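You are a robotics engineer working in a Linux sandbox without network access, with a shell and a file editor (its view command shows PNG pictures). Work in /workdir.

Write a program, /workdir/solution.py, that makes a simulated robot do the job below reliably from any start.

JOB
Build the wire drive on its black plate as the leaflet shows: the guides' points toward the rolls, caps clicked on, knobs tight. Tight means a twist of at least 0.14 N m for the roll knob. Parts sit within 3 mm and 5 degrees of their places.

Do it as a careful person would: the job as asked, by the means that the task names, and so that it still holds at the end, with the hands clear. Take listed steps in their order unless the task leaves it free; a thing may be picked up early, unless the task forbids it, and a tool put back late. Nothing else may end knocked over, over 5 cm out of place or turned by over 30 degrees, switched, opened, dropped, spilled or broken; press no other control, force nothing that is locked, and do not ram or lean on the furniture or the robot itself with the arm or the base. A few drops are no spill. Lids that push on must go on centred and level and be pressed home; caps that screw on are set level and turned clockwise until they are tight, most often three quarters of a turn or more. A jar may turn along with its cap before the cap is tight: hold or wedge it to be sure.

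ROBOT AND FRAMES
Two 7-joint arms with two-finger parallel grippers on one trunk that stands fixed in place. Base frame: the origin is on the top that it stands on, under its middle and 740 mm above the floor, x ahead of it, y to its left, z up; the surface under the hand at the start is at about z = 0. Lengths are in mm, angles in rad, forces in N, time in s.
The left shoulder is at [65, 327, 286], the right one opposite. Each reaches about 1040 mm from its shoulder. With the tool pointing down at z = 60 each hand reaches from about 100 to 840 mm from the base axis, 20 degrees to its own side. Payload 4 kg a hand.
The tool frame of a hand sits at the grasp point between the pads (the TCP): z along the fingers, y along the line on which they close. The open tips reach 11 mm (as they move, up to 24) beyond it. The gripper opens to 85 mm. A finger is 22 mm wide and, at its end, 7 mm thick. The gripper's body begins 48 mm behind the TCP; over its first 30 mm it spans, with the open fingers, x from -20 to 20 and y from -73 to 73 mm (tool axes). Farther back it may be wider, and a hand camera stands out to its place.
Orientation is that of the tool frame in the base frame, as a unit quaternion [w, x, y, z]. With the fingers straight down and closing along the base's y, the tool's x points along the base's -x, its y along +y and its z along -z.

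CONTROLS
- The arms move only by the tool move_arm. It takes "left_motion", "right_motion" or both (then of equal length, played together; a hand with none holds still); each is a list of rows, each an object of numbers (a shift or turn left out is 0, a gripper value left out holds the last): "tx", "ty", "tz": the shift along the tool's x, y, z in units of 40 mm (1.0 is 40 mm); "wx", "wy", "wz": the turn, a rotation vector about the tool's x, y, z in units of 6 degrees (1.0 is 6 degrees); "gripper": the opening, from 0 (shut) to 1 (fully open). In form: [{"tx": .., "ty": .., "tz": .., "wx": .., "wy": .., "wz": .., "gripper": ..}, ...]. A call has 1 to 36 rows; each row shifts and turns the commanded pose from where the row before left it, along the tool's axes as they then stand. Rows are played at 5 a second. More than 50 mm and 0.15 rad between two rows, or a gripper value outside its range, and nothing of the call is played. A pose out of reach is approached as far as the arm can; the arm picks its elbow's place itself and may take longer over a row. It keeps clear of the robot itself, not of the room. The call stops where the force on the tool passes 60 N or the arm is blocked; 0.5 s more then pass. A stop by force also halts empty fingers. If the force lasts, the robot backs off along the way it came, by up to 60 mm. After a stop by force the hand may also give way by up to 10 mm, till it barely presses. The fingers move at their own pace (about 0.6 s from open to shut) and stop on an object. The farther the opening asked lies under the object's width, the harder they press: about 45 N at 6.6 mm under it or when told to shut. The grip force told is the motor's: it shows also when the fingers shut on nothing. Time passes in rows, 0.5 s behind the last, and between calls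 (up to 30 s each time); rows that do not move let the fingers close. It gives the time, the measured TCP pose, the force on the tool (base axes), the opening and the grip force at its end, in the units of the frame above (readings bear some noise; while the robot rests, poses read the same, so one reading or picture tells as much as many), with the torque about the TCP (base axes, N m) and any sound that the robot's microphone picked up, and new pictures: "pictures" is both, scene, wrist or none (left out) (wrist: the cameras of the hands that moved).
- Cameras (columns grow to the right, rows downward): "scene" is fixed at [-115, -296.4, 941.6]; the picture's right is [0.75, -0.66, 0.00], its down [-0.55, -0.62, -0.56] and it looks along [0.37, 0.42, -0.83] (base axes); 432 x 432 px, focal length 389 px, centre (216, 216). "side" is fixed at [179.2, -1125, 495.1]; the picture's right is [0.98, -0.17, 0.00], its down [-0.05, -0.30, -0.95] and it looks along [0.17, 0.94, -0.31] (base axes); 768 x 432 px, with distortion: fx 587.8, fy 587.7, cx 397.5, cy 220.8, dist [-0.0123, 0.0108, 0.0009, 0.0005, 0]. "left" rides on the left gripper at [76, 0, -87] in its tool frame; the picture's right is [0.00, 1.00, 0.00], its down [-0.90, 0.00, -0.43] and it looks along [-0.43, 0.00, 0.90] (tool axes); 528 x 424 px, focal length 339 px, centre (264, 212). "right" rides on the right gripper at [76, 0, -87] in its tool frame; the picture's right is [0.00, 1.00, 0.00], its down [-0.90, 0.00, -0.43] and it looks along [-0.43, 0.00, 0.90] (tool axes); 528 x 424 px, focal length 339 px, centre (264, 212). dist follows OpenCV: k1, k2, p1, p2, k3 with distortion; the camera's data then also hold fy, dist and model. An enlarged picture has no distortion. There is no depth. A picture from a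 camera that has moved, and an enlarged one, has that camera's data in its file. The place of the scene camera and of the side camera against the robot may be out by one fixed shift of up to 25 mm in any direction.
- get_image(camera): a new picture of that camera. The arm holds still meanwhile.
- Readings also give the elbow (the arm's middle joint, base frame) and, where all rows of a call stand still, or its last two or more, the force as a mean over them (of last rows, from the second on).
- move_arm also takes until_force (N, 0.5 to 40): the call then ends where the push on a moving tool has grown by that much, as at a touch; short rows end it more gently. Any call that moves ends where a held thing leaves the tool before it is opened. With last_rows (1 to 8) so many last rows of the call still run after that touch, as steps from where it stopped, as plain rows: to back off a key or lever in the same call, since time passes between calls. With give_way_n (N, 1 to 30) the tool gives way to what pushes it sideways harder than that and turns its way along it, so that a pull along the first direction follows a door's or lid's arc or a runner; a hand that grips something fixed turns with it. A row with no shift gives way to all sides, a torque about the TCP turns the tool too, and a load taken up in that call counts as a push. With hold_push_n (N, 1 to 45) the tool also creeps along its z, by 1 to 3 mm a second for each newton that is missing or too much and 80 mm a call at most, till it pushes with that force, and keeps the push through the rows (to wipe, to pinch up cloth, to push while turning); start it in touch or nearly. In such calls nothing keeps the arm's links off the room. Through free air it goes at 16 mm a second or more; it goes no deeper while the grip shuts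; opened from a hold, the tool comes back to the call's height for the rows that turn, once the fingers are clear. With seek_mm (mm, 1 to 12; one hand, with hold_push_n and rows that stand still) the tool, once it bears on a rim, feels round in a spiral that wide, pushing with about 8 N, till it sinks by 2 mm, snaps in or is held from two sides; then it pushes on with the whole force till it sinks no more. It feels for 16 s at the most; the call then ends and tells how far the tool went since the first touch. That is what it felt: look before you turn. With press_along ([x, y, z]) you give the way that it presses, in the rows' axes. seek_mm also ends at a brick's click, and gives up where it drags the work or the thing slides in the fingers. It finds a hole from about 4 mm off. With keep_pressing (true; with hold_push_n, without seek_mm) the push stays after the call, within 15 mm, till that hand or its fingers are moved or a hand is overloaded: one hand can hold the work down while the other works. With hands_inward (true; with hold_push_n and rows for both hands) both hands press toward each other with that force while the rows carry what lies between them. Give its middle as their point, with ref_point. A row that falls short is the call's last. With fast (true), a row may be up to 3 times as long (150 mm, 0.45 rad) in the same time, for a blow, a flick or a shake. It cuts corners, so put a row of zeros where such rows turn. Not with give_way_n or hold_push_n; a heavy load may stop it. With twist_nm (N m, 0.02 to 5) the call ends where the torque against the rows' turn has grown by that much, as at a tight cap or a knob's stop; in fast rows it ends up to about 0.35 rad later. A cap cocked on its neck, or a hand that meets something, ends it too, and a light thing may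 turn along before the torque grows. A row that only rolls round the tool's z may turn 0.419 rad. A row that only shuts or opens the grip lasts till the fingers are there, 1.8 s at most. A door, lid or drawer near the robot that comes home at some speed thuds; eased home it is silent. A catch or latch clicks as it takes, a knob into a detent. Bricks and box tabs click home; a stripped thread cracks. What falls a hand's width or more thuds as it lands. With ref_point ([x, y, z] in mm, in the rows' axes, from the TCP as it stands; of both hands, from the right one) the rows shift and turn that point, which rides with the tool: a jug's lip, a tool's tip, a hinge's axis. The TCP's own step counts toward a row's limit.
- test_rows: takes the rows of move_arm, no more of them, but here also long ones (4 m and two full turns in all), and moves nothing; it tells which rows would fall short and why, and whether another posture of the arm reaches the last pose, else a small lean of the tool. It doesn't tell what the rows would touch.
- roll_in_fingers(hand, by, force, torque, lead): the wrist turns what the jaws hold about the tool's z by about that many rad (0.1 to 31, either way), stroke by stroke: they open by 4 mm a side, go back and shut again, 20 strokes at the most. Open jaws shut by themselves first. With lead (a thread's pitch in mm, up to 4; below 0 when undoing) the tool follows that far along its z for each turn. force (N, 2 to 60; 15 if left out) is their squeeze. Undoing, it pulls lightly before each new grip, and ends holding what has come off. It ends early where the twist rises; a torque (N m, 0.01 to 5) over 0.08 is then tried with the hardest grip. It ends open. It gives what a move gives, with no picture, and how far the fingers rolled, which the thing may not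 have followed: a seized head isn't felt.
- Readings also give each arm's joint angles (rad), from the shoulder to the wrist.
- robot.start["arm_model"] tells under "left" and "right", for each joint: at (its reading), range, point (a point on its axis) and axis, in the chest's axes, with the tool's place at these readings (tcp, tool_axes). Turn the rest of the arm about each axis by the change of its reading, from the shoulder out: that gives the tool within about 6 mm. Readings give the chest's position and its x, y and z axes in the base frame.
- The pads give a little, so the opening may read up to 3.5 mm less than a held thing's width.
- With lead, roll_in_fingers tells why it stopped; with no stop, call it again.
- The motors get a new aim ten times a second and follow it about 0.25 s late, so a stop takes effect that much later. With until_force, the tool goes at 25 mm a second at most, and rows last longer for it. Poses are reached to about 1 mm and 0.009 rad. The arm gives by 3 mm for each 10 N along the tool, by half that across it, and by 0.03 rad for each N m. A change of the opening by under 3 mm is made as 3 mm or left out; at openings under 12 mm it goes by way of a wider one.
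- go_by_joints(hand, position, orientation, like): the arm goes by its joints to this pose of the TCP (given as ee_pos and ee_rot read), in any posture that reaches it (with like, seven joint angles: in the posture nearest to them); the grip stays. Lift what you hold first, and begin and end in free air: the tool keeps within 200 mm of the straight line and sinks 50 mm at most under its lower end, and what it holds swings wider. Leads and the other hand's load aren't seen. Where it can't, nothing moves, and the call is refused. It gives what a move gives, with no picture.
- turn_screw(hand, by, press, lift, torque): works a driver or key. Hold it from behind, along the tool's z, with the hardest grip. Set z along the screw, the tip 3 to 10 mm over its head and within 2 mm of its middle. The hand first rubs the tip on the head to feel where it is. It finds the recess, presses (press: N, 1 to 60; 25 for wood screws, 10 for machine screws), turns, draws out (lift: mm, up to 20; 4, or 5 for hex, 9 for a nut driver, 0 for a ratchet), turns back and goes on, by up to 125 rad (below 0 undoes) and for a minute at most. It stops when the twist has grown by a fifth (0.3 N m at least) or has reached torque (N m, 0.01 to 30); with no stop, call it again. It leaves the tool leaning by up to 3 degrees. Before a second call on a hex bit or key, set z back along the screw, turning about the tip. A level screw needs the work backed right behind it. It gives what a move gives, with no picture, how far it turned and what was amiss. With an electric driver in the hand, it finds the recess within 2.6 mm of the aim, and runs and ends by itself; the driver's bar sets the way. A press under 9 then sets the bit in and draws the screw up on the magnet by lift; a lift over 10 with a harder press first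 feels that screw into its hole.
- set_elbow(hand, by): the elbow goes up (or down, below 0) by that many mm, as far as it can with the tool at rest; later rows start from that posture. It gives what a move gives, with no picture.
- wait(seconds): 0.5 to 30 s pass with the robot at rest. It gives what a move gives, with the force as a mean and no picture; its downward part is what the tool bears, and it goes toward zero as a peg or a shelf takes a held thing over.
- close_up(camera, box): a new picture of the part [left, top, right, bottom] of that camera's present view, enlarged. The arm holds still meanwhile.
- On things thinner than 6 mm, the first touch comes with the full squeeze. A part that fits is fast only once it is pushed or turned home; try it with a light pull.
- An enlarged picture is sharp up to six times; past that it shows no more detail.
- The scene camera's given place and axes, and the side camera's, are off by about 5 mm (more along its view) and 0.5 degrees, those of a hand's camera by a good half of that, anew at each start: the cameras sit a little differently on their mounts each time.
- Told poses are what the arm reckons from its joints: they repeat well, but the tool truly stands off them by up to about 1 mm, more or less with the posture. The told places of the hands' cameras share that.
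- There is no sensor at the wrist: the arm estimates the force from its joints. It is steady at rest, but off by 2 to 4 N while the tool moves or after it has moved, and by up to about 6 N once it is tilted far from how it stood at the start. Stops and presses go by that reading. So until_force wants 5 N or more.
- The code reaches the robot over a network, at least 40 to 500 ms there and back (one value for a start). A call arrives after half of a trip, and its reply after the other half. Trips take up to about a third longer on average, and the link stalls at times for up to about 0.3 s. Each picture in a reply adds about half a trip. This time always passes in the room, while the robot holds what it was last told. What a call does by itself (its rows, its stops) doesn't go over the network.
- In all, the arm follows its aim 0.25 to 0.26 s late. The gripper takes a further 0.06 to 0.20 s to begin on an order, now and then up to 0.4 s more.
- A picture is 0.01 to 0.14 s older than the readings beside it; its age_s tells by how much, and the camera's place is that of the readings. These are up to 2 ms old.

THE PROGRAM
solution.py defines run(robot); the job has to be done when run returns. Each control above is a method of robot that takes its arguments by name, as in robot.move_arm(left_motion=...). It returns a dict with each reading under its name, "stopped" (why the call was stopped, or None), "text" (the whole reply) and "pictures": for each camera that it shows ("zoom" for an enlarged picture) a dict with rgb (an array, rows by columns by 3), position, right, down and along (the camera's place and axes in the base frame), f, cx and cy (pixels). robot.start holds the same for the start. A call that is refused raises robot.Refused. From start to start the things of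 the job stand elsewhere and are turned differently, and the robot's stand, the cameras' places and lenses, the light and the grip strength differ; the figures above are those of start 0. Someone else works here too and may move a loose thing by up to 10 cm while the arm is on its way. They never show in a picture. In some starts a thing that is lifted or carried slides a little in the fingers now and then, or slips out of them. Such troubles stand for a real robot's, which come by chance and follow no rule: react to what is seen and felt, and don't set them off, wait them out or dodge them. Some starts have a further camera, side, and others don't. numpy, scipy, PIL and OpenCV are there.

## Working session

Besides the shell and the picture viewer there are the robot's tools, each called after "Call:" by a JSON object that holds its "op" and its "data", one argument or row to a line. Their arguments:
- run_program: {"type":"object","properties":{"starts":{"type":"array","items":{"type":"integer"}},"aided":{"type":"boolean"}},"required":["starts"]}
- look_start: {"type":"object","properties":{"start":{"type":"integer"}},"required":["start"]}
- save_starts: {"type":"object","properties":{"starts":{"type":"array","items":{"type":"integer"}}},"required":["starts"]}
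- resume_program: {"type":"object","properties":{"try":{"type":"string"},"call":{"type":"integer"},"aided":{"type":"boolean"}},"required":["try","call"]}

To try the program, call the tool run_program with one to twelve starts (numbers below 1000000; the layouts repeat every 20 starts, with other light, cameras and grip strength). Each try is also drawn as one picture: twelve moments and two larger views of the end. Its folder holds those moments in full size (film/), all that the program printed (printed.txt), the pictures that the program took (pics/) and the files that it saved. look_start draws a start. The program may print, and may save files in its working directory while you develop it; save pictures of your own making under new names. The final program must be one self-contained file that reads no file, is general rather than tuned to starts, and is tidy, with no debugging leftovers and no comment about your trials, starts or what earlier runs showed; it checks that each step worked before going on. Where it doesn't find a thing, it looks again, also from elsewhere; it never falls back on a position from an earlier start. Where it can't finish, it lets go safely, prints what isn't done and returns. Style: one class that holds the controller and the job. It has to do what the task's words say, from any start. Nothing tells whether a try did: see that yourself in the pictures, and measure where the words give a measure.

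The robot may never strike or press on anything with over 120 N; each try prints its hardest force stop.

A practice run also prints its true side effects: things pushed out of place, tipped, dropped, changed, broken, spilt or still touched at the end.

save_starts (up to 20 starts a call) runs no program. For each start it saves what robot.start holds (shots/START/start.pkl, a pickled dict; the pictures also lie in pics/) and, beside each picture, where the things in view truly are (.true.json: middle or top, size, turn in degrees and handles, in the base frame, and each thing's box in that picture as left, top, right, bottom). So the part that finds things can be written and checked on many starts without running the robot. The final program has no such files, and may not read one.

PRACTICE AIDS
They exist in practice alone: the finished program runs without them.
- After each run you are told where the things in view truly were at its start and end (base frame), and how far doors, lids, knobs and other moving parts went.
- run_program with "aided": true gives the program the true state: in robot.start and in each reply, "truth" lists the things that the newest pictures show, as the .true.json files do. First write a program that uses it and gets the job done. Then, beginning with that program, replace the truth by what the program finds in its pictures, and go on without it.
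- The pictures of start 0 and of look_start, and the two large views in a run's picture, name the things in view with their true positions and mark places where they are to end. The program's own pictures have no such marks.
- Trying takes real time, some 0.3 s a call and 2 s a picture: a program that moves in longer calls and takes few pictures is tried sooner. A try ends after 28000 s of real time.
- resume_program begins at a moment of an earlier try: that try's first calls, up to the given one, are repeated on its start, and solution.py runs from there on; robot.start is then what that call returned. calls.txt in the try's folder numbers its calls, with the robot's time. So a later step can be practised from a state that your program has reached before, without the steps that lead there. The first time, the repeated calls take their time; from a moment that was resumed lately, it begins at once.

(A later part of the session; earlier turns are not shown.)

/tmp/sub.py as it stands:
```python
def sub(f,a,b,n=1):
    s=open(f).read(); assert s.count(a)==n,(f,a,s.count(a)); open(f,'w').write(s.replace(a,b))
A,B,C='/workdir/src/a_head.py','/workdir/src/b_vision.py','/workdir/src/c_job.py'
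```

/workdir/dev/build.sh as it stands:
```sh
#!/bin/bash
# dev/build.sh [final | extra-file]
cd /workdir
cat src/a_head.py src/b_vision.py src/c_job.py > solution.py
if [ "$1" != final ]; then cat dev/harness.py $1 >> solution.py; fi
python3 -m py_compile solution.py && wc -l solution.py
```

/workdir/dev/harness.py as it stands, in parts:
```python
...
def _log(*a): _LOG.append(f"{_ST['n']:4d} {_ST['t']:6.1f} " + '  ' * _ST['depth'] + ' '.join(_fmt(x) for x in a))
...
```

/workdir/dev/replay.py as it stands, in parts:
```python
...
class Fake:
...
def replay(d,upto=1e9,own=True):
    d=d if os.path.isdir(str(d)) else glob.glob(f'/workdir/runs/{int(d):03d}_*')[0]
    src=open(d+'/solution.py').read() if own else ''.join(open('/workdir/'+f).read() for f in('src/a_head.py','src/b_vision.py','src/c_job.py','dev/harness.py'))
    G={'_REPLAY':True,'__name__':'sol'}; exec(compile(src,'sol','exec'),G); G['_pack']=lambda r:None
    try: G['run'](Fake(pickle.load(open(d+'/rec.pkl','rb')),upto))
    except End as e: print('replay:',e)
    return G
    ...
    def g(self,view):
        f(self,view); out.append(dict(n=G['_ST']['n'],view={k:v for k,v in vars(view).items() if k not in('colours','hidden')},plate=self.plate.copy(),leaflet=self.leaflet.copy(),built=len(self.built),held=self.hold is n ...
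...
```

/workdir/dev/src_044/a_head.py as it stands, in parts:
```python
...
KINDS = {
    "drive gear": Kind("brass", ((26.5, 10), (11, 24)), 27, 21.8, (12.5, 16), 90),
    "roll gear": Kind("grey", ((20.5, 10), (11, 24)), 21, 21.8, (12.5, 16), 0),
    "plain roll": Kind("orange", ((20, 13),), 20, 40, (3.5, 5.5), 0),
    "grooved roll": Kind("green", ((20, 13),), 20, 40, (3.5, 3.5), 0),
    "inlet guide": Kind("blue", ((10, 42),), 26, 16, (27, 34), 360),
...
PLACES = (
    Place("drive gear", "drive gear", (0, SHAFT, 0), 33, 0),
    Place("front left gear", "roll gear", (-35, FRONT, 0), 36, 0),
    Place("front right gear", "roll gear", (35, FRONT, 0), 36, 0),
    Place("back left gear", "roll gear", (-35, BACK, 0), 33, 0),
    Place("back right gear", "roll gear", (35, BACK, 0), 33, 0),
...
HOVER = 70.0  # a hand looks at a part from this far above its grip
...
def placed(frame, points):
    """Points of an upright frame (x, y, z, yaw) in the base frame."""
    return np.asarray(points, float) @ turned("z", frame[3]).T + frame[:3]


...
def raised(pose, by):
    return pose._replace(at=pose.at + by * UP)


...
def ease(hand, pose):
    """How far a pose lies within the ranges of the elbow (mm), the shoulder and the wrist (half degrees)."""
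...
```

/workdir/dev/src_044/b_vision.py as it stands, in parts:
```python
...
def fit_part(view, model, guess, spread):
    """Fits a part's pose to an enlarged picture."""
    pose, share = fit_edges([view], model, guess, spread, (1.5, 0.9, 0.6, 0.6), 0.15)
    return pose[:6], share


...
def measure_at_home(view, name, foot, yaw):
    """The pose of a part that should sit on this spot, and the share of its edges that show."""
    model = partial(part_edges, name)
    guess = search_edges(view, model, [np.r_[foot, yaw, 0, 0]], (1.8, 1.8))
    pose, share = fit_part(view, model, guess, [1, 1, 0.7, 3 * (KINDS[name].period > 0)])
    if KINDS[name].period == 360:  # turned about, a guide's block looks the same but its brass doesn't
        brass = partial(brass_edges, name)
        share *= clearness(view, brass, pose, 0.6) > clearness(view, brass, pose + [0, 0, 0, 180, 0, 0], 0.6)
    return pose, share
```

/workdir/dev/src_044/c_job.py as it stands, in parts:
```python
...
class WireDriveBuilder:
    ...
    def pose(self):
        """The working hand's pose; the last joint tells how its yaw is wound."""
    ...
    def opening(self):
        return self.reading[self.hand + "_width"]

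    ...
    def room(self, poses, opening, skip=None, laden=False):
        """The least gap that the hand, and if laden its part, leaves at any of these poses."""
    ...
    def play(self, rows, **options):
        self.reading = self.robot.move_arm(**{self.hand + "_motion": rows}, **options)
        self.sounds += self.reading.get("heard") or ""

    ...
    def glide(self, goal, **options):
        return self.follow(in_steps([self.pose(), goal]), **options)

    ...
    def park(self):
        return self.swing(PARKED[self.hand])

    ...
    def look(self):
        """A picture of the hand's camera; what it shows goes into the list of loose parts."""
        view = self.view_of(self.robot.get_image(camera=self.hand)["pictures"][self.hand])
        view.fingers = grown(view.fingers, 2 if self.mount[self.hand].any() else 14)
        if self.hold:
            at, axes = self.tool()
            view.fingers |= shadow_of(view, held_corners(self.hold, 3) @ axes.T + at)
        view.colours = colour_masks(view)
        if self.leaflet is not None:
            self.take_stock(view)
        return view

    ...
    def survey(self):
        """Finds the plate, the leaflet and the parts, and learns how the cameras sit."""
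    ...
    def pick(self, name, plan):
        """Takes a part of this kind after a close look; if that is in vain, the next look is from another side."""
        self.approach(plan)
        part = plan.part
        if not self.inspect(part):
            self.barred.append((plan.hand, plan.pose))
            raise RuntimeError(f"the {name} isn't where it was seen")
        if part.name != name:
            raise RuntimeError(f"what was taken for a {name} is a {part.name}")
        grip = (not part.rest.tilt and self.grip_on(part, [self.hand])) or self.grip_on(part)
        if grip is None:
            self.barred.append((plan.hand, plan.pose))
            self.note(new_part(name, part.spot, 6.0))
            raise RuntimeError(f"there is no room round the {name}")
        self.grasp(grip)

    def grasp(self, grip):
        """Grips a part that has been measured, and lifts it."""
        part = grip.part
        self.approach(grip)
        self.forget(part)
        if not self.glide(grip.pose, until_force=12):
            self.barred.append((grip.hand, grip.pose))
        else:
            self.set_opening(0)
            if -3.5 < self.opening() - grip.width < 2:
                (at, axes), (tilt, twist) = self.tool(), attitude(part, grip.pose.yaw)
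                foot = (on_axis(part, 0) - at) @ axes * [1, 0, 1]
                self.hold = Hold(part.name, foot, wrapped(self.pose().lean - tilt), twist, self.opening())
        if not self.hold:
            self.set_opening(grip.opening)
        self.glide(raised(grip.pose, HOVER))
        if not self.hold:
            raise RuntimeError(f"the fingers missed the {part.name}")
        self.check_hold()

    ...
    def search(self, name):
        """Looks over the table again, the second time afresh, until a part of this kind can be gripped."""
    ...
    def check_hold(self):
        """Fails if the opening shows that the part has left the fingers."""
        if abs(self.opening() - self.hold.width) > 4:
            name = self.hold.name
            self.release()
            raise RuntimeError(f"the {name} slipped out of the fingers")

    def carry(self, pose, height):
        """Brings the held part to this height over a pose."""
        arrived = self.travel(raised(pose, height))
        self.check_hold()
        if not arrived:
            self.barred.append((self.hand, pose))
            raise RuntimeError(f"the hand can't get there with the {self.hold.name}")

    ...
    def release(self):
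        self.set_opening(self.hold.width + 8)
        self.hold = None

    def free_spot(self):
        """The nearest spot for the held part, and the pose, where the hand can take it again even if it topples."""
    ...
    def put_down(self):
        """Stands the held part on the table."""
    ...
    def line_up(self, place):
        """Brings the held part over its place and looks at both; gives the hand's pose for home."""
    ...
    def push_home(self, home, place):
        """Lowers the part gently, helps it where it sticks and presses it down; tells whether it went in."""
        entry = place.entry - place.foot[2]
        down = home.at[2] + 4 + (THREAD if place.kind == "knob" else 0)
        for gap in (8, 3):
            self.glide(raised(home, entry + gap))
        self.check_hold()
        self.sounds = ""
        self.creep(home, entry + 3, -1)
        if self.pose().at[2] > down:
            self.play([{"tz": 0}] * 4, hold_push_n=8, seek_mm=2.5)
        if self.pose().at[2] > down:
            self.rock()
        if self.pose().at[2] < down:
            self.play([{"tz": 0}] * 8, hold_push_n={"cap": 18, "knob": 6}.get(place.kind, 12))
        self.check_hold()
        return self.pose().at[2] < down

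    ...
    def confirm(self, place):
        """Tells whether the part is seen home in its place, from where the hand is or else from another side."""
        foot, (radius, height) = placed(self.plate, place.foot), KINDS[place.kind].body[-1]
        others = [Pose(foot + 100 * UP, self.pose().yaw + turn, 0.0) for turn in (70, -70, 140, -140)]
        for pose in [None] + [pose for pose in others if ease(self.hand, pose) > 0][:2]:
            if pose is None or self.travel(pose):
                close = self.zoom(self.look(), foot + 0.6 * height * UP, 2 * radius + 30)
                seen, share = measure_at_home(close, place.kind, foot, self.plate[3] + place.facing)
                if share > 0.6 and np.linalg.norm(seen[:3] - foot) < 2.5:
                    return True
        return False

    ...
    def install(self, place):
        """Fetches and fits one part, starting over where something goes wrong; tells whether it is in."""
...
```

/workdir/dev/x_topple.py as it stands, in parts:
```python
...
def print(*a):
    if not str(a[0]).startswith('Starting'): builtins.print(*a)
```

Call:
{"op": "resume_program", "data": {
  "try": "045_start128",
  "call": 70,
  "aided": true
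}}

```text
start 128: the program ran to its end; ended at 182 s after 13 calls; force stops 0; side effects: wd pinion is still touched; picture: runs/049_start128/film.png
truly, at the start (base frame, mm): drive gear middle [552.0, 404.0, 12.0], turned 139.0 degrees; roll gear middle [450.0, 232.0, 12.0], turned -105.0 degrees; grooved feed roll middle [261.0, -25.0, 7.0], turned 98.0 degrees; roll gear middle [224.0, 128.0, 12.0], turned -45.0 degrees; grooved feed roll middle [473.0, -294.0, 7.0], turned -89.0 degrees; roll gear middle [322.0, 483.0, 12.0], turned 19.0 degrees; plain feed roll middle [481.0, -182.0, 7.0], turned 75.0 degrees; roll gear middle [623.0, 519.0, 12.0], turned 58.0 degrees; plain feed roll middle [185.0, -87.0, 7.0], turned 81.0 degrees; inlet wire guide middle [325.0, 312.0, 21.0], turned -22.0 degrees; middle wire guide middle [306.0, 253.0, 21.0], turned -100.0 degrees; outlet wire guide middle [160.0, 391.0, 21.0], turned -48.0 degrees; roll knob middle [485.0, 140.0, 14.0], turned -131.0 degrees; roll knob middle [426.0, -357.0, 14.0], turned 151.0 degrees; axle cap middle [346.0, -348.0, 8.0], turned -8.0 degrees; axle cap middle [513.0, 41.0, 8.0], turned 34.0 degrees
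truly, at the end (base frame, mm): drive gear middle [342.0, 90.0, 62.0], turned -175.0 degrees; roll gear middle [450.0, 232.0, 12.0], turned -105.0 degrees; grooved feed roll middle [261.0, -25.0, 7.0], turned 98.0 degrees; roll gear middle [224.0, 128.0, 12.0], turned -45.0 degrees; grooved feed roll middle [473.0, -294.0, 7.0], turned -89.0 degrees; roll gear middle [322.0, 483.0, 12.0], turned 19.0 degrees; plain feed roll middle [481.0, -182.0, 7.0], turned 75.0 degrees; roll gear middle [623.0, 519.0, 12.0], turned 58.0 degrees; plain feed roll middle [185.0, -87.0, 7.0], turned 81.0 degrees; inlet wire guide middle [325.0, 312.0, 21.0], turned -22.0 degrees; middle wire guide middle [306.0, 253.0, 21.0], turned -100.0 degrees; outlet wire guide middle [160.0, 391.0, 21.0], turned -48.0 degrees; roll knob middle [485.0, 140.0, 14.0], turned -131.0 degrees; roll knob middle [426.0, -357.0, 14.0], turned 151.0 degrees; axle cap middle [346.0, -348.0, 8.0], turned -8.0 degrees; axle cap middle [513.0, 41.0, 8.0], turned 34.0 degrees
start hand -246.7 [342.0, 90.6, 84.3] [1.7, 15.7, 12.0] [0.31, -0.06, -0.11] 21.6  {'centre': [342.0, 90.0, 62.0], 'yaw': -175.0, 'tilt': 0, 'foot_top_z': [50.0, 74.0]}
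1 hand -249.5 [342.1, 90.1, 84.1] [2.0, 13.6, 9.0] [0.16, -0.09, -0.2] 21.2  {'centre': [342.0, 90.0, 62.0], 'yaw': -176.0, 'tilt': 0, 'foot_top_z': [50.0, 74.0]}
1 hand -252.8 [341.8, 89.3, 84.1] [1.6, 13.8, 9.8] [-0.11, 0.03, 0.11] 21.2  {'centre': [342.0, 90.0, 62.0], 'yaw': -178.0, 'tilt': 0, 'foot_top_z': [50.0, 74.0]}
1 hand -255.2 [341.7, 89.1, 83.9] [0.1, 13.3, 9.3] [0.21, -0.15, 0.09] 21.2  {'centre': [342.0, 90.0, 62.0], 'yaw': 180.0, 'tilt': 0, 'foot_top_z': [50.0, 73.0]}
1 hand -258.2 [341.9, 89.1, 83.9] [-0.5, 12.5, 9.5] [0.36, 0.13, 0.25] 21.2  {'centre': [342.0, 90.0, 62.0], 'yaw': 177.0, 'tilt': 0, 'foot_top_z': [50.0, 73.0]}
1 hand -260.8 [342.0, 89.2, 83.9] [1.2, 12.6, 10.0] [0.22, -0.05, 0.26] 21.2  {'centre': [342.0, 90.0, 62.0], 'yaw': 175.0, 'tilt': 0, 'foot_top_z': [50.0, 73.0]}
-1 hand -258.7 [342.0, 89.0, 83.9] [1.3, 12.3, 8.9] [0.35, 0.01, 0.17] 21.2  {'centre': [342.0, 90.0, 62.0], 'yaw': 177.0, 'tilt': 0, 'foot_top_z': [50.0, 73.0]}
-1 hand -255.8 [342.3, 88.9, 83.9] [2.3, 11.0, 9.5] [0.36, -0.07, 0.21] 21.2  {'centre': [342.0, 90.0, 62.0], 'yaw': 180.0, 'tilt': 0, 'foot_top_z': [50.0, 73.0]}
-1 hand -252.8 [342.0, 89.1, 83.9] [1.8, 10.8, 8.4] [0.24, 0.23, -0.07] 21.2  {'centre': [342.0, 90.0, 62.0], 'yaw': -178.0, 'tilt': 0, 'foot_top_z': [50.0, 73.0]}
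-1 hand -249.9 [342.3, 89.2, 83.9] [2.4, 11.1, 7.9] [0.15, -0.17, -0.14] 21.2  {'centre': [342.0, 90.0, 62.0], 'yaw': -175.0, 'tilt': 0, 'foot_top_z': [50.0, 73.0]}
-1 hand -247.4 [342.5, 88.8, 83.9] [2.7, 10.9, 8.1] [0.25, -0.04, -0.3] 21.6  {'centre': [342.0, 90.0, 62.0], 'yaw': -175.0, 'tilt': 0, 'foot_top_z': [50.0, 73.0]}
-1 hand -244.2 [342.8, 88.4, 83.9] [2.8, 10.2, 7.3] [0.27, 0.11, -0.19] 21.6  {'centre': [342.0, 90.0, 62.0], 'yaw': -175.0, 'tilt': 0, 'foot_top_z': [50.0, 73.0]}
-1 hand -241.3 [343.1, 88.0, 83.9] [4.5, 9.5, 6.9] [0.17, 0.15, -0.33] 22.1  {'centre': [342.0, 90.0, 62.0], 'yaw': -175.0, 'tilt': 0, 'foot_top_z': [50.0, 73.0]}
```

```bash
cd /workdir && cat > /tmp/seeks.py <<'E'
import re,glob,sys,numpy as np
exec(open('/workdir/src/a_head.py').read())
P={p.name:p for p in PLACES}
tot=Counter()
for fn in sorted(glob.glob('/workdir/runs/'+sys.argv[1]+'*/log.txt')):
    L=open(fn).read().split('\n')
    for i,l in enumerate(L):
        m=re.search(r'PUSH_HOME P\(([-\d.]+),([-\d.]+),([-\d.]+).*\) (.*)',l)
        if not m: continue
        home=np.array([float(x) for x in m.groups()[:3]]); pl=P[m.group(4)]; entry=pl.entry-pl.foot[2]
        tot[pl.kind]+=1
        seg=[]
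        for k in L[i+1:]:
            seg.append(k)
            if re.search(r'\d {5,7}= (True|False)',k) or '!!' in k: break
        if any('seek_mm' in k for k in seg):
            out=[];t0=None
            for k in seg:
                mm=re.search(r'^\s*\d+\s+([\d.]+)\s+> move \w (\d+) (\{.*?\})? ?\[([^\]]*)\] F \[([^\]]*)\]',k)
                if not mm: continue
                t=float(mm.group(1)); at=np.array(mm.group(4).split(),float)-home
                if mm.group(3):
                    tag='seek' if 'seek' in mm.group(3) else 'rock' if 'ref_point' in mm.group(3) else 'creep' if 'until' in mm.group(3) else 'press'
                    out.append(f"{tag} z{at[2]:.1f}"+(f" {t-t0:.0f}s xy{np.hypot(*at[:2]):.1f}" if tag=='seek' else f" F[{mm.group(5)}]" if tag=='creep' else '')+(' '+re.search(r"touch': (\[.*?\])",k).group(1) if "touch': [" in k and re.search(r"touch': (\[.*?\])",k) else ''))
                t0=t
            print(fn.split('/')[-2][-8:],pl.kind.ljust(12),'entry',entry,' | '.join(out),seg[-1].split()[-1])
print(tot)
E
python3 /tmp/seeks.py 04[45]
```

```text
start111 grooved roll entry 14 creep z13.2 F[-0.7 -0.8 2.3] | seek z-0.9 6s xy1.4 [-3.1, 0.0, -12.6] | press z-2.7 True
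start111 grooved roll entry 14 creep z13.6 F[-0.9 2.7 -0.3] | seek z6.3 5s xy0.6 [-1.1, 0.1, -7.2] | rock z-1.8 | press z-1.8 True
start112 plain roll   entry 14 creep z13.5 F[-4.0 0.3 1.2] | seek z-0.3 8s xy0.8 [-0.1, 1.7, -13.5] | press z-0.6 True
start112 plain roll   entry 14 creep z13.2 F[-0.6 1.7 0.2] | seek z-0.2 18s xy1.0 [0.3, 0.0, -0.7] | press z-0.2 True
start112 grooved roll entry 14 creep z13.4 F[0.3 1.0 0.2] | seek z0.0 4s xy0.9 [-0.6, -0.8, -13.6] | press z-0.1 True
start113 plain roll   entry 14 creep z13.0 F[-1.3 -0.7 2.4] | seek z-0.6 5s xy1.5 [-2.2, 0.3, -13.7] | press z-0.7 True
start113 grooved roll entry 14 creep z13.5 F[-1.5 0.4 -2.5] | seek z-0.6 4s xy0.8 [-0.8, 0.3, -13.7] | press z-2.1 True
start113 cap          entry 9 creep z9.2 F[-2.6 0.3 0.5] | seek z0.1 4s xy1.2 [0.2, 1.6, -8.9] | press z-1.7 True
start114 drive gear   entry 33 creep z10.5 F[-0.3 -2.7 -0.8] | seek z-0.2 7s xy1.5 [0.9, -0.6, -0.1] | press z-0.6 True
start114 plain roll   entry 14 creep z13.4 F[0.5 -0.5 1.4] | seek z-0.8 8s xy1.1 [-1.0, 0.0, -14.2] | press z-1.0 True
start114 plain roll   entry 14 creep z13.3 F[-0.7 -0.5 1.5] | seek z6.3 4s xy0.8 [-0.6, 1.1, -6.8] | rock z-1.2 | press z-1.2 True
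start114 grooved roll entry 14 creep z13.4 F[0.3 -0.8 1.7] | seek z-0.2 6s xy1.5 [-2.1, 0.3, -13.4] | press z-0.2 True
start114 grooved roll entry 14 creep z13.7 F[-0.6 0.0 2.6] | seek z-0.2 5s xy1.5 [-1.8, 0.0, -13.7] | press z-0.2 True
start115 plain roll   entry 14 creep z13.6 F[-1.0 -0.1 0.8] | seek z-0.3 6s xy1.2 [-1.8, 0.4, -13.8] | press z-0.3 True
start115 plain roll   entry 14 creep z13.7 F[0.4 1.0 0.5] | seek z8.4 4s xy1.3 [1.0, 0.1, -5.4] | rock z-0.7 | press z-0.7 True
start115 grooved roll entry 14 creep z12.2 F[0.2 0.9 -0.3] | seek z-1.3 18s xy0.9 [-0.6, -0.8, -1.2] | press z-1.3 True
start115 grooved roll entry 14 creep z13.5 F[-0.5 -0.6 1.1] | seek z-0.3 6s xy1.1 [-1.3, 0.1, -13.7] | press z-0.4 True
start116 plain roll   entry 14 creep z13.7 F[-2.1 0.9 1.2] | seek z-0.1 6s xy1.4 [0.1, 1.4, -13.8] | press z-0.1 True
start116 plain roll   entry 14 creep z13.5 F[-2.4 -0.8 -0.1] | seek z-0.4 5s xy1.5 [-2.2, -0.6, -13.8] | press z-0.5 True
start116 grooved roll entry 14 creep z13.0 F[-0.3 0.6 1.3] | seek z-0.5 6s xy1.2 [0.4, 1.7, -13.7] | press z-0.5 True
start116 grooved roll entry 14 creep z12.1 F[-0.2 1.4 -0.1] | seek z0.0 4s xy0.3 [-0.9, 0.2, -5.7] | press z-0.1 True
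start117 plain roll   entry 14 creep z13.4 F[1.1 1.1 2.5] | seek z-0.3 5s xy0.9 [-1.3, 0.5, -13.8] | press z-0.4 True
start117 grooved roll entry 14 creep z13.5 F[1.4 -0.3 1.9] | seek z-0.5 6s xy1.1 [-0.4, 1.9, -13.8] | press z-0.5 True
start118 plain roll   entry 14 creep z8.1 F[0.1 0.5 -0.9] | seek z-0.7 5s xy1.5 [-1.2, -1.2, -8.6] | press z-1.9 True
start118 plain roll   entry 14 creep z14.0 F[-1.5 -1.9 0.9] | seek z0.1 4s xy1.2 [-0.3, 1.4, -13.6] | press z0.0 True
start119 plain roll   entry 14 creep z13.6 F[-1.1 -1.0 1.9] | seek z-0.9 5s xy0.9 [-0.1, 0.8, -13.9] | press z-0.9 True
start119 grooved roll entry 14 creep z13.5 F[-1.9 -0.1 1.7] | seek z0.1 4s xy0.9 [0.4, 0.9, -13.5] | press z0.1 True
start119 grooved roll entry 14 creep z13.8 F[-0.6 0.0 0.4] | seek z0.0 5s xy1.7 [-1.7, -0.7, -13.8] | press z-0.1 True
start120 roll gear    entry 36 creep z24.4 F[0.6 0.3 3.1] | seek z-0.3 4s xy0.9 [0.0, -1.0, -24.7] | press z-0.3 True
start120 roll gear    entry 33 creep z22.5 F[0.2 -1.4 0.5] | seek z-1.9 11s xy1.0 [0.4, 0.4, -1.9] | press z-1.9 True
start120 plain roll   entry 14 creep z13.6 F[1.5 -2.0 2.4] | seek z-0.6 4s xy0.7 [-0.7, -0.6, -14.2] | press z-0.8 True
start120 plain roll   entry 14 creep z8.3 F[0.3 -0.6 1.6] | seek z-1.2 4s xy1.2 [-1.1, 0.7, -9.3] | press z-3.2 True
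start120 grooved roll entry 14 creep z13.3 F[-1.6 -2.3 4.2] | seek z-0.8 3s xy0.4 [-1.4, 0.2, -13.4] | press z-0.9 True
start120 knob         entry 12 creep z15.0 F[1.9 -2.4 0.0] | seek z8.3 8s xy1.3 [-0.3, -0.4, -0.8] | press z8.3 True
start120 knob         entry 12 creep z11.9 F[1.1 -2.1 -1.1] | seek z5.0 17s xy0.6 [-0.6, -0.1, -2.4] | press z5.0 True
start121 plain roll   entry 14 creep z13.8 F[0.0 1.2 3.1] | seek z0.4 4s xy0.5 [0.1, 0.4, -13.5] | press z0.3 True
start121 plain roll   entry 14 creep z13.7 F[-0.1 -0.3 2.5] | seek z-0.5 6s xy0.9 [-1.3, 0.1, -14.1] | press z-0.5 True
start121 grooved roll entry 14 creep z13.5 F[-1.8 2.2 3.0] | seek z-0.6 6s xy1.6 [-2.3, 0.2, -14.0] | press z-0.6 True
start122 plain roll   entry 14 creep z13.4 F[0.0 1.5 1.0] | seek z0.0 5s xy1.4 [-2.0, -0.8, -13.5] | press z0.0 True
start122 plain roll   entry 14 creep z13.4 F[-1.1 -0.2 1.4] | seek z0.0 5s xy1.7 [-1.7, -1.2, -13.5] | press z-0.1 True
start122 grooved roll entry 14 creep z13.6 F[0.4 -0.6 1.5] | seek z-0.4 11s xy1.0 [-0.7, -0.5, -13.7] | press z-0.4 True
start122 grooved roll entry 14 creep z13.5 F[-0.1 -2.3 0.7] | seek z-0.2 5s xy1.6 [-1.9, 0.9, -13.5] | press z-0.3 True
start123 plain roll   entry 14 creep z13.4 F[-1.1 -0.9 -0.7] | seek z-0.1 5s xy1.8 [-1.7, -0.1, -13.5] | press z-0.1 True
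start123 knob         entry 12 creep z11.5 F[-0.6 1.7 1.3] | seek z6.0 18s xy0.2 [0.0, 0.1, -0.4] | press z6.0 True
start124 drive gear   entry 33 creep z23.1 F[1.6 -1.0 -1.2] | seek z0.1 4s xy0.6 [-0.2, -0.2, -22.5] | press z-0.1 True
start124 roll gear    entry 36 creep z23.6 F[-0.3 -1.0 -1.0] | seek z-0.2 9s xy1.0 [-0.3, -1.1, -0.3] | press z-0.3 True
start124 roll gear    entry 33 creep z24.1 F[-0.3 1.6 0.1] | seek z-0.2 6s xy1.3 [-1.4, -0.6, -24.5] | press z-0.3 True
start124 roll gear    entry 33 creep z16.9 F[-0.3 -1.9 -1.4] | seek z0.0 8s xy1.3 [-0.2, -0.9, -0.3] | press z-0.1 True
start124 plain roll   entry 14 creep z13.8 F[0.0 -1.4 -0.5] | seek z-0.2 4s xy1.2 [-0.9, -1.3, -13.7] | press z-0.3 True
start124 plain roll   entry 14 creep z13.2 F[-0.5 -2.9 0.5] | seek z-0.4 5s xy1.9 [-1.5, -1.3, -13.6] | press z-0.5 True
start124 grooved roll entry 14 creep z13.4 F[0.4 -1.8 0.9] | seek z-0.1 6s xy2.1 [-2.9, -0.6, -13.6] | press z-0.1 True
start124 grooved roll entry 14 creep z13.4 F[0.3 1.5 0.1] | seek z-0.7 6s xy0.9 [-0.4, 1.1, -14.1] | press z-0.8 True
start124 knob         entry 12 creep z11.7 F[-0.5 1.5 0.0] | seek z6.0 6s xy1.6 [-0.3, 2.0, -5.7] | press z6.0 True
start125 roll gear    entry 36 creep z24.2 F[-1.4 -0.2 2.2] | seek z-0.1 4s xy1.3 [1.5, -0.5, -24.3] | press z-0.1 True
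start125 plain roll   entry 14 creep z13.2 F[0.1 -0.1 2.8] | seek z-0.3 5s xy1.5 [-1.7, -0.7, -13.5] | press z-0.3 True
start125 plain roll   entry 14 creep z13.8 F[0.2 0.6 2.4] | seek z0.3 5s xy1.0 [-0.5, 0.0, -13.6] | press z0.2 True
start125 grooved roll entry 14 creep z13.5 F[-0.9 -0.6 1.8] | seek z-0.1 5s xy0.9 [-0.8, -1.7, -13.5] | press z-0.1 True
start125 grooved roll entry 14 creep z13.4 F[0.1 -0.6 1.9] | seek z-0.1 11s xy0.9 [-0.4, 0.1, -13.6] | press z-0.1 True
start126 roll gear    entry 36 creep z24.3 F[0.4 -2.1 1.4] | seek z0.0 6s xy0.3 [-0.6, -0.7, -24.4] | press z0.0 True
start126 plain roll   entry 14 creep z13.6 F[-0.4 -2.4 -0.2] | seek z-0.2 5s xy1.4 [-1.3, -0.9, -13.6] | press z-0.2 True
start126 grooved roll entry 14 creep z13.4 F[-1.0 -1.8 2.4] | seek z-0.2 5s xy1.8 [-2.3, -0.6, -13.5] | press z-0.2 True
start127 roll gear    entry 36 creep z12.6 F[0.1 -1.0 -0.8] | seek z-0.3 9s xy1.1 [-0.5, 0.9, -0.3] | press z-0.3 True
start127 plain roll   entry 14 creep z13.4 F[0.2 1.4 2.2] | seek z8.9 17s xy1.2 [0.8, -0.2, -4.3] | rock z7.8 False
start127 plain roll   entry 14 creep z13.8 F[-0.5 0.9 1.8] | seek z-0.1 5s xy1.1 [-1.0, -0.8, -13.8] | press z-0.1 True
start127 plain roll   entry 14 creep z13.5 F[2.2 0.2 -0.2] | seek z-0.4 4s xy1.3 [-1.3, 0.8, -13.7] | press z-0.5 True
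start127 grooved roll entry 14 creep z13.7 F[0.6 0.6 1.4] | seek z-0.3 5s xy1.5 [-1.6, -0.9, -13.8] | press z-0.4 True
start127 grooved roll entry 14 creep z13.7 F[0.1 -1.7 2.3] | seek z-0.4 11s xy1.2 [-1.0, 0.8, -14.0] | press z-0.4 True
start127 knob         entry 12 creep z9.8 F[0.7 -4.2 2.0] | seek z5.4 18s xy0.8 [0.0, 0.0, -1.0] | press z5.4 True
start128 drive gear   entry 33 creep z15.1 F[0.0 -1.3 -1.8] | seek z-1.8 18s xy1.1 [0.4, -0.7, -1.8] | press z-1.8 True
start128 plain roll   entry 14 creep z12.2 F[-0.4 0.3 0.6] | seek z-1.8 5s xy2.3 [-2.5, 0.1, -13.7] | press z-1.8 True
start128 plain roll   entry 14 creep z13.3 F[-1.0 1.9 3.1] | seek z-0.1 8s xy1.2 [-1.8, 0.0, -13.6] | press z-0.1 True
start128 grooved roll entry 14 creep z13.2 F[-1.1 2.0 1.5] | seek z-0.3 3s xy1.4 [-0.7, 0.0, -13.4] | press z-0.4 True
start128 grooved roll entry 14 creep z13.2 F[-0.6 0.2 2.4] | seek z-0.4 4s xy1.3 [0.0, -1.0, -13.6] | press z-0.4 True
start129 roll gear    entry 33 creep z10.7 F[-0.4 -1.2 -4.6] | seek z-0.7 9s xy0.6 [-0.6, 0.6, -1.0] | press z-1.1 True
start129 plain roll   entry 14 creep z13.4 F[0.9 0.6 -1.6] | seek z-0.4 3s xy0.2 [-1.0, -0.1, -13.1] | press z-2.9 True
start129 plain roll   entry 14 creep z13.5 F[-1.7 -0.3 0.8] | seek z-0.9 5s xy1.3 [-0.1, -2.0, -14.3] | press z-1.3 True
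start129 grooved roll entry 14 creep z13.4 F[-2.7 0.5 0.4] | seek z6.9 4s xy1.4 [-0.7, -1.2, -6.5] | rock z-1.4 | press z-1.5 True
start130 plain roll   entry 14 creep z13.3 F[-0.4 -0.3 1.2] | seek z-0.5 5s xy1.2 [-1.5, 1.3, -13.8] | press z-0.5 True
start130 plain roll   entry 14 creep z13.5 F[0.9 -0.1 0.7] | seek z-0.3 4s xy1.1 [-1.6, 0.2, -13.8] | press z-0.4 True
start130 grooved roll entry 14 creep z13.4 F[0.5 -1.1 2.7] | seek z-0.2 5s xy1.5 [-2.2, 0.7, -13.6] | press z-0.2 True
start131 drive gear   entry 33 creep z24.5 F[-0.5 0.2 -3.3] | seek z-0.2 6s xy2.1 [-1.9, -0.8, -24.4] | press z-1.7 True
start131 grooved roll entry 14 creep z13.4 F[1.0 2.6 -1.1] | seek z-3.2 18s xy2.0 [0.6, -1.0, -2.9] | press z-3.2 True
start131 knob         entry 12 creep z11.9 F[-0.2 -0.6 0.4] | seek z6.2 3s xy1.5 [0.5, -1.9, -5.7] | press z6.2 True
start132 plain roll   entry 14 creep z8.2 F[1.1 0.0 0.3] | seek z-0.7 8s xy1.6 [-1.8, 0.3, -8.8] | press z-0.7 True
start132 grooved roll entry 14 creep z13.3 F[-2.7 -0.3 0.8] | seek z6.3 6s xy1.1 [-0.5, 1.1, -7.1] | rock z-1.1 | press z-1.1 True
start132 grooved roll entry 14 creep z13.5 F[0.3 -1.0 2.5] | seek z3.4 4s xy0.6 [-1.1, -0.9, -10.2] | press z-0.6 True
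start132 cap          entry 9 creep z7.7 F[-1.0 0.8 0.6] | seek z1.8 8s xy2.0 [-1.0, 1.1, 0.4] | press z0.3 True
start133 plain roll   entry 14 creep z13.4 F[0.0 0.2 1.5] | seek z-1.0 6s xy1.6 [-1.7, 0.3, -14.2] | press z-1.0 True
start133 plain roll   entry 14 creep z13.5 F[-0.4 0.3 0.8] | seek z8.1 3s xy0.8 [0.2, 0.4, -5.4] | rock z-1.5 | press z-1.7 True
start133 grooved roll entry 14 creep z13.8 F[-1.0 1.2 0.1] | seek z-0.5 3s xy0.5 [-1.7, -0.3, -12.0] | press z-0.7 True
start134 roll gear    entry 36 creep z5.3 F[-0.1 -2.3 -1.0] | seek z0.1 6s xy1.4 [0.8, -0.6, -0.1] | press z0.1 True
start134 roll gear    entry 33 creep z22.9 F[0.1 -1.0 -0.9] | seek z0.1 8s xy0.6 [0.2, -0.3, -0.2] | press z0.0 True
start134 roll gear    entry 33 creep z24.4 F[-1.8 -0.2 -0.6] | seek z0.1 4s xy0.5 [1.2, -0.3, -24.3] | press z0.1 True
start134 plain roll   entry 14 creep z13.5 F[-1.2 0.1 -1.4] | seek z0.1 3s xy0.8 [-0.3, 0.2, -13.5] | press z0.1 True
start134 plain roll   entry 14 creep z13.5 F[0.1 1.8 1.4] | seek z5.2 4s xy0.2 [-0.3, 0.6, -8.3] | rock z-0.9 | press z-0.9 True
start134 grooved roll entry 14 creep z13.5 F[-1.4 1.3 1.1] | seek z-0.5 7s xy1.3 [1.8, 1.0, -13.8] | press z-0.5 True
Counter({'roll gear': 96, 'cap': 72, 'plain roll': 49, 'grooved roll': 48, 'knob': 48, 'drive gear': 24, 'inlet guide': 24, 'middle guide': 24, 'outlet guide': 24})
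```

```bash
cd /workdir && cat dev/replay.py; python3 - <<'E'
import re,glob,numpy as np,collections
D=collections.defaultdict(list)
for fn in sorted(glob.glob('/workdir/runs/04[0-5]*/log.txt')):
    L=open(fn).read().split('\n')
    for i,l in enumerate(L):
        m=re.search(r'CONFIRM (drive gear|\w+ guide)$',l)
        if m:
            for k in L[i+1:i+30]:
                if 'fit_edges' in k:
                    v=re.findall(r'\[([^\]]*)\]',k); D[m.group(1)].append((float(v[1].split()[3]),float(k.split()[-1])))
                if re.search(r'= (True|False)',k): break
for k,v in D.items():
    v=np.array(v); g=v[v[:,1]>0.6]
    print(k,len(v),len(g),np.sort(np.abs(g[:,0]))[-8:],g[:,0].std())
E
```

```text
"""python -i / exec: replay(run_dir) runs the present source against recorded replies"""
import sys,pickle,json,time,glob,os; sys.path.insert(0,'/workdir/dev')
import cv2, numpy as np
class End(BaseException): pass
class Refused(Exception): pass
def unpack(rep):
    rep=dict(rep); rep['pictures']={k:{**p,'rgb':cv2.imdecode(p['rgb'],1)} for k,p in rep['pictures'].items()}; return rep
class Fake:
    Refused=Refused
    def __init__(s,rec,upto): s.rec=rec; s.i=0; s.upto=upto; s.start=unpack(rec[0][2])
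    def __getattr__(s,name):
        def call(**kw):
            s.i+=1
            if s.i>=len(s.rec) or s.i>s.upto: raise End('end')
            n,k,rep=s.rec[s.i]
            if n!=name or set(k)!=set(kw): raise End(f'diverged at {s.i}: {n} {list(k)} vs {name} {list(kw)}')
            if isinstance(rep,str): raise Refused(rep)
            return unpack(rep)
        return call
def replay(d,upto=1e9,own=True):
    d=d if os.path.isdir(str(d)) else glob.glob(f'/workdir/runs/{int(d):03d}_*')[0]
    src=open(d+'/solution.py').read() if own else ''.join(open('/workdir/'+f).read() for f in('src/a_head.py','src/b_vision.py','src/c_job.py','dev/harness.py'))
    G={'_REPLAY':True,'__name__':'sol'}; exec(compile(src,'sol','exec'),G); G['_pack']=lambda r:None
    try: G['run'](Fake(pickle.load(open(d+'/rec.pkl','rb')),upto))
    except End as e: print('replay:',e)
    return G
def views_of(run,upto=1e9):
    """replays and gives every view that went into take_stock, with the builder's state then"""
    d=run if os.path.isdir(str(run)) else glob.glob(f'/workdir/runs/{int(run):03d}_*')[0]
    G={'_REPLAY':True,'__name__':'sol'}; exec(compile(open(d+'/solution.py').read(),'sol','exec'),G); G['_pack']=lambda r:None
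    out=[]; C=G['WireDriveBuilder']; f=C.take_stock
    def g(self,view):
        f(self,view); out.append(dict(n=G['_ST']['n'],view={k:v for k,v in vars(view).items() if k not in('colours','hidden')},plate=self.plate.copy(),leaflet=self.leaflet.copy(),built=len(self.built),held=self.hold is not None,hand=self.hand,cal=bool(self.mount[self.hand].any())))
    C.take_stock=g
    import io,contextlib
    with contextlib.redirect_stdout(io.StringIO()):
        try: G['run'](Fake(pickle.load(open(d+'/rec.pkl','rb')),upto))
        except End: pass
    return out,G
def fits_of(d,upto=1e9):
    import io,contextlib
    d=d if os.path.isdir(str(d)) else '/workdir/runs/'+d
    with contextlib.redirect_stdout(io.StringIO()): G=replay(d,upto)
    out=[]
    for f in G['_FITS']:
        f=dict(f); f['views']=[{k:v for k,v in vars(x).items() if k not in('colours','hidden')} for x in f['views']]; out.append(f)
    return out
if __name__=='__main__':
    for d in sys.argv[1:]: pickle.dump([f for f in fits_of(d)],open(f'/workdir/data/fits_{d}.pkl','wb'))
inlet guide 29 29 [0.25 0.28 0.29 0.32 0.34 0.55 0.57 0.8 ] 0.27339848222554974
middle guide 30 30 [0.27 0.28 0.29 0.34 0.35 0.36 0.43 0.48] 0.20387060166248155
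outlet guide 30 30 [0.33 0.4  0.43 0.45 0.57 0.6  0.65 0.84] 0.31694882166614147
drive gear 24 24 [0.32 0.33 0.36 0.44 0.49 0.57 1.49 2.56] 0.6487873303325212
```

```bash
cd /workdir && python3 - <<'E'
exec(open('/tmp/sub.py').read())
sub(B,'''pose, share = fit_part(view, model, guess, [1, 1, 0.7, 3 * (KINDS[name].period > 0)])''','''pose, share = fit_part(view, model, guess, [1, 1, 0.7, 6 * (KINDS[name].period > 0)])''')
E
cat > /tmp/yawchk.py <<'E'
import sys,io,contextlib,re,glob
sys.path.insert(0,'/workdir/dev')
from replay import *
for d in sorted(glob.glob('/workdir/runs/04[45]*'))[int(sys.argv[1])::2]:
    with contextlib.redirect_stdout(io.StringIO()): G=replay(d,upto=(330 if d[-1] in '28' else 100),own=False)
    L=G['_LOG']; out=[]
    for i,l in enumerate(L):
        m=re.search(r'CONFIRM (drive gear|\w+ guide)$',l)
        if m:
            for k in L[i+1:i+8]:
                if 'fit_edges' in k:
                    v=re.findall(r'\[([^\]]*)\]',k); out.append((m.group(1)[:6],float(v[1].split()[3]),float(k.split()[-1]))); break
    print(d[-8:],out,flush=True)
E
(python3 /tmp/yawchk.py 0 > /tmp/y0.txt 2>&1 &  python3 /tmp/yawchk.py 1 > /tmp/y1.txt 2>&1; wait); sort /tmp/y0.txt /tmp/y1.txt
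```

```text
start111 [('drive ', 0.13, 0.91)]
start112 [('drive ', 0.23, 0.86), ('inlet ', -0.64, 0.84), ('middle', -0.36, 1.0), ('outlet', -0.35, 1.0)]
start113 [('drive ', -0.43, 0.9)]
start114 [('drive ', 0.09, 0.92)]
start115 [('drive ', 0.28, 0.92)]
start116 [('drive ', 0.08, 0.89)]
start117 [('drive ', -0.27, 0.92)]
start118 [('drive ', -0.19, 0.82), ('inlet ', 0.95, 0.97), ('middle', 0.02, 0.86), ('outlet', 0.64, 1.0)]
start119 [('drive ', 0.07, 0.93)]
start120 [('drive ', -0.26, 0.92)]
start121 [('drive ', -0.47, 0.91)]
start122 [('drive ', 2.13, 0.91), ('inlet ', 0.12, 0.84), ('middle', 0.16, 0.89), ('outlet', 0.13, 1.0)]
start123 [('drive ', 0.09, 0.85)]
start124 [('drive ', -0.49, 0.88)]
start125 [('drive ', 0.57, 0.94)]
start126 [('drive ', -0.48, 0.93)]
start127 [('drive ', 0.59, 0.91)]
start128 [('drive ', 4.14, 0.92), ('inlet ', 0.3, 1.0), ('middle', 0.24, 0.96), ('outlet', 0.27, 1.0)]
start129 [('drive ', -0.44, 0.92)]
start130 [('drive ', -0.67, 0.9)]
start131 [('drive ', 0.89, 0.91)]
start132 [('drive ', -0.56, 0.87)]
start133 [('drive ', -0.18, 0.9)]
start134 [('drive ', -0.19, 0.87)]
```

```bash
cd /workdir && python3 - <<'E'
exec(open('/tmp/sub.py').read())
sub(C,'''        foot, (radius, height) = placed(self.plate, place.foot), KINDS[place.kind].body[-1]
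        others =''','''        foot, (radius, height) = placed(self.plate, place.foot), KINDS[place.kind].body[-1]
        facing = self.plate[3] + place.facing
        others =''')
sub(C,'''                seen, share = measure_at_home(close, place.kind, foot, self.plate[3] + place.facing)
                if share > 0.6 and np.linalg.norm(seen[:3] - foot) < 2.5:
''','''                seen, share = measure_at_home(close, place.kind, foot, facing)
                if share > 0.6 and np.linalg.norm(seen[:3] - foot) < 2.5 and abs(seen[3] - facing) < 3:
''')
sub(C,'''        if self.pose().at[2] > down:
            self.play([{"tz": 0}] * 4, hold_push_n=8, seek_mm=2.5)
''','''        for feeling_round in ({}, {"seek_mm": 2.5}):
            if self.pose().at[2] > down:
                self.play([{"tz": 0}] * 4, hold_push_n=8, **feeling_round)
''')
sub(C,'''            if -3.5 < self.opening() - grip.width < 2:
''','''            collar = 2 * bool(part.rest.tilt)  # a part that lies may be caught where it is wider
            if -3.5 < self.opening() - grip.width < 2 + collar:
''')
sub(C,'''            raise RuntimeError(f"there is no room round the {name}")
        self.grasp(grip)
''','''            raise RuntimeError(f"there is no room round the {name}")
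        if not self.grasp(grip):
            self.barred.append((grip.hand, grip.pose))
            raise RuntimeError(f"the fingers missed the {name}")
''')
sub(C,'''        """Grips a part that has been measured, and lifts it."""''','''        """Grips a part that has been measured, and lifts it; tells whether the fingers found it."""''')
sub(C,'''        if not self.hold:
            raise RuntimeError(f"the fingers missed the {part.name}")
        self.check_hold()
''','''        if self.hold:
            self.check_hold()
        return self.hold is not None
''')
E
diff -r dev/src_044 src; cat dev/x_paths.py
```

```text
diff -r dev/src_044/b_vision.py src/b_vision.py
556c556
<     pose, share = fit_part(view, model, guess, [1, 1, 0.7, 3 * (KINDS[name].period > 0)])
---
>     pose, share = fit_part(view, model, guess, [1, 1, 0.7, 6 * (KINDS[name].period > 0)])
diff -r dev/src_044/c_job.py src/c_job.py
436c436,438
<         self.grasp(grip)
---
>         if not self.grasp(grip):
>             self.barred.append((grip.hand, grip.pose))
>             raise RuntimeError(f"the fingers missed the {name}")
439c441
<         """Grips a part that has been measured, and lifts it."""
---
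>         """Grips a part that has been measured, and lifts it; tells whether the fingers found it."""
447c449,450
<             if -3.5 < self.opening() - grip.width < 2:
---
>             collar = 2 * bool(part.rest.tilt)  # a part that lies may be caught where it is wider
>             if -3.5 < self.opening() - grip.width < 2 + collar:
454,456c457,459
<         if not self.hold:
<             raise RuntimeError(f"the fingers missed the {part.name}")
<         self.check_hold()
---
>         if self.hold:
>             self.check_hold()
>         return self.hold is not None
603,604c606,608
<         if self.pose().at[2] > down:
<             self.play([{"tz": 0}] * 4, hold_push_n=8, seek_mm=2.5)
---
>         for feeling_round in ({}, {"seek_mm": 2.5}):
>             if self.pose().at[2] > down:
>                 self.play([{"tz": 0}] * 4, hold_push_n=8, **feeling_round)
643a648
>         facing = self.plate[3] + place.facing
648,649c653,654
<                 seen, share = measure_at_home(close, place.kind, foot, self.plate[3] + place.facing)
<                 if share > 0.6 and np.linalg.norm(seen[:3] - foot) < 2.5:
---
>                 seen, share = measure_at_home(close, place.kind, foot, facing)
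>                 if share > 0.6 and np.linalg.norm(seen[:3] - foot) < 2.5 and abs(seen[3] - facing) < 3:
def _paths(b):
    C = WireDriveBuilder; done = set(); rng = np.random.default_rng(int(b.robot.start['right_ee_pos'][0] * 10))
    push, click, roll, play = C.push_home, C.click_on, C.roll, C.play
    def push2(s, home, place):
        if place.name in ('drive gear', 'front left gear', 'left plain roll', 'inlet guide', "drive gear's cap", 'right knob') and place.name not in done:
            done.add(place.name); off = rng.normal(0, 1.5, 3) * [1, 1, 0]
            _log('SABOTAGE let go', place.name, off)
            s.glide(raised(home._replace(at=home.at + off), place.entry - place.foot[2] + 3)); s.set_opening(s.hold.width + 8)
        return push(s, home, place)
    def play2(s, rows, **o):
        if o.get('hold_push_n') == 18 and 'weak' not in done:
            done.add('weak'); o['hold_push_n'] = 3; _log('SABOTAGE weak')
        play(s, rows, **o)
        if s.unsettled and s.unsettled.name == 'right cap': s.sounds = ''
    def roll2(s, way):
        if 'early' not in done:
            done.add('early'); _log('SABOTAGE early')
            s.reading = s.robot.roll_in_fingers(hand=s.hand, by=10, torque=TIGHT, lead=PITCH); return 1.6
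        return roll(s, way)
    C.push_home, C.play, C.roll = push2, play2, roll2
    b.build()
_MAIN = '_paths(b)'
```

```bash
cd /workdir && cat > dev/x_lying.py <<'E'
import builtins
def _lying(b):
    C = WireDriveBuilder; rng = np.random.default_rng(int(b.robot.start['right_ee_pos'][0] * 10))
    push, fit, state = C.push_home, C.fit, Counter()
    def push2(s, home, place):
        r = push(s, home, place)
        if r and place.name == 'drive gear' and not state['gear']:
            state['gear'] = 1; _log('SABOTAGE turn')
            s.play([{'wz': 0.15 * rng.choice([-1, 1])}] * 8 + [{'tz': 0}] * 2)
        return r
    def fit2(s, place):
        if place.kind not in ('knob', 'cap'): return fit(s, place)
        s.line_up(place)
        if state['lay']:
            state['lay'] = 0
            spot, pose = s.free_spot(); s.carry(pose, HOVER)
            options = [raised(pose, rng.uniform(8, 30))._replace(lean=l) for l in (rng.uniform(45, 60), -rng.uniform(40, 50))]
            options = [q for q in options if ease(s.hand, q) > 0 and s.room([q], 40) > 3] or [raised(pose, 40)]
            q = options[rng.integers(len(options))]
            s.glide(raised(q, 40)); s.glide(q, until_force=6); _log('SABOTAGE lay', q)
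            s.release(); s.glide(raised(q, 60))
            raise RuntimeError('laid down')
        s.put_down()
    C.push_home, C.fit = push2, fit2
    b.survey()
    builtins.print('gear', b.install(PLACES[0]))
    for place in [PLACES[-1]] * 4 + [PLACES[-3]]:
        state['lay'] = 1; n = _ST['n']
        builtins.print(place.kind, b.install(place), _ST['n'] - n)
    b.park()
_MAIN = '_lying(b)'
E
dev/build.sh dev/x_lying.py
```

```text
1745 solution.py
```

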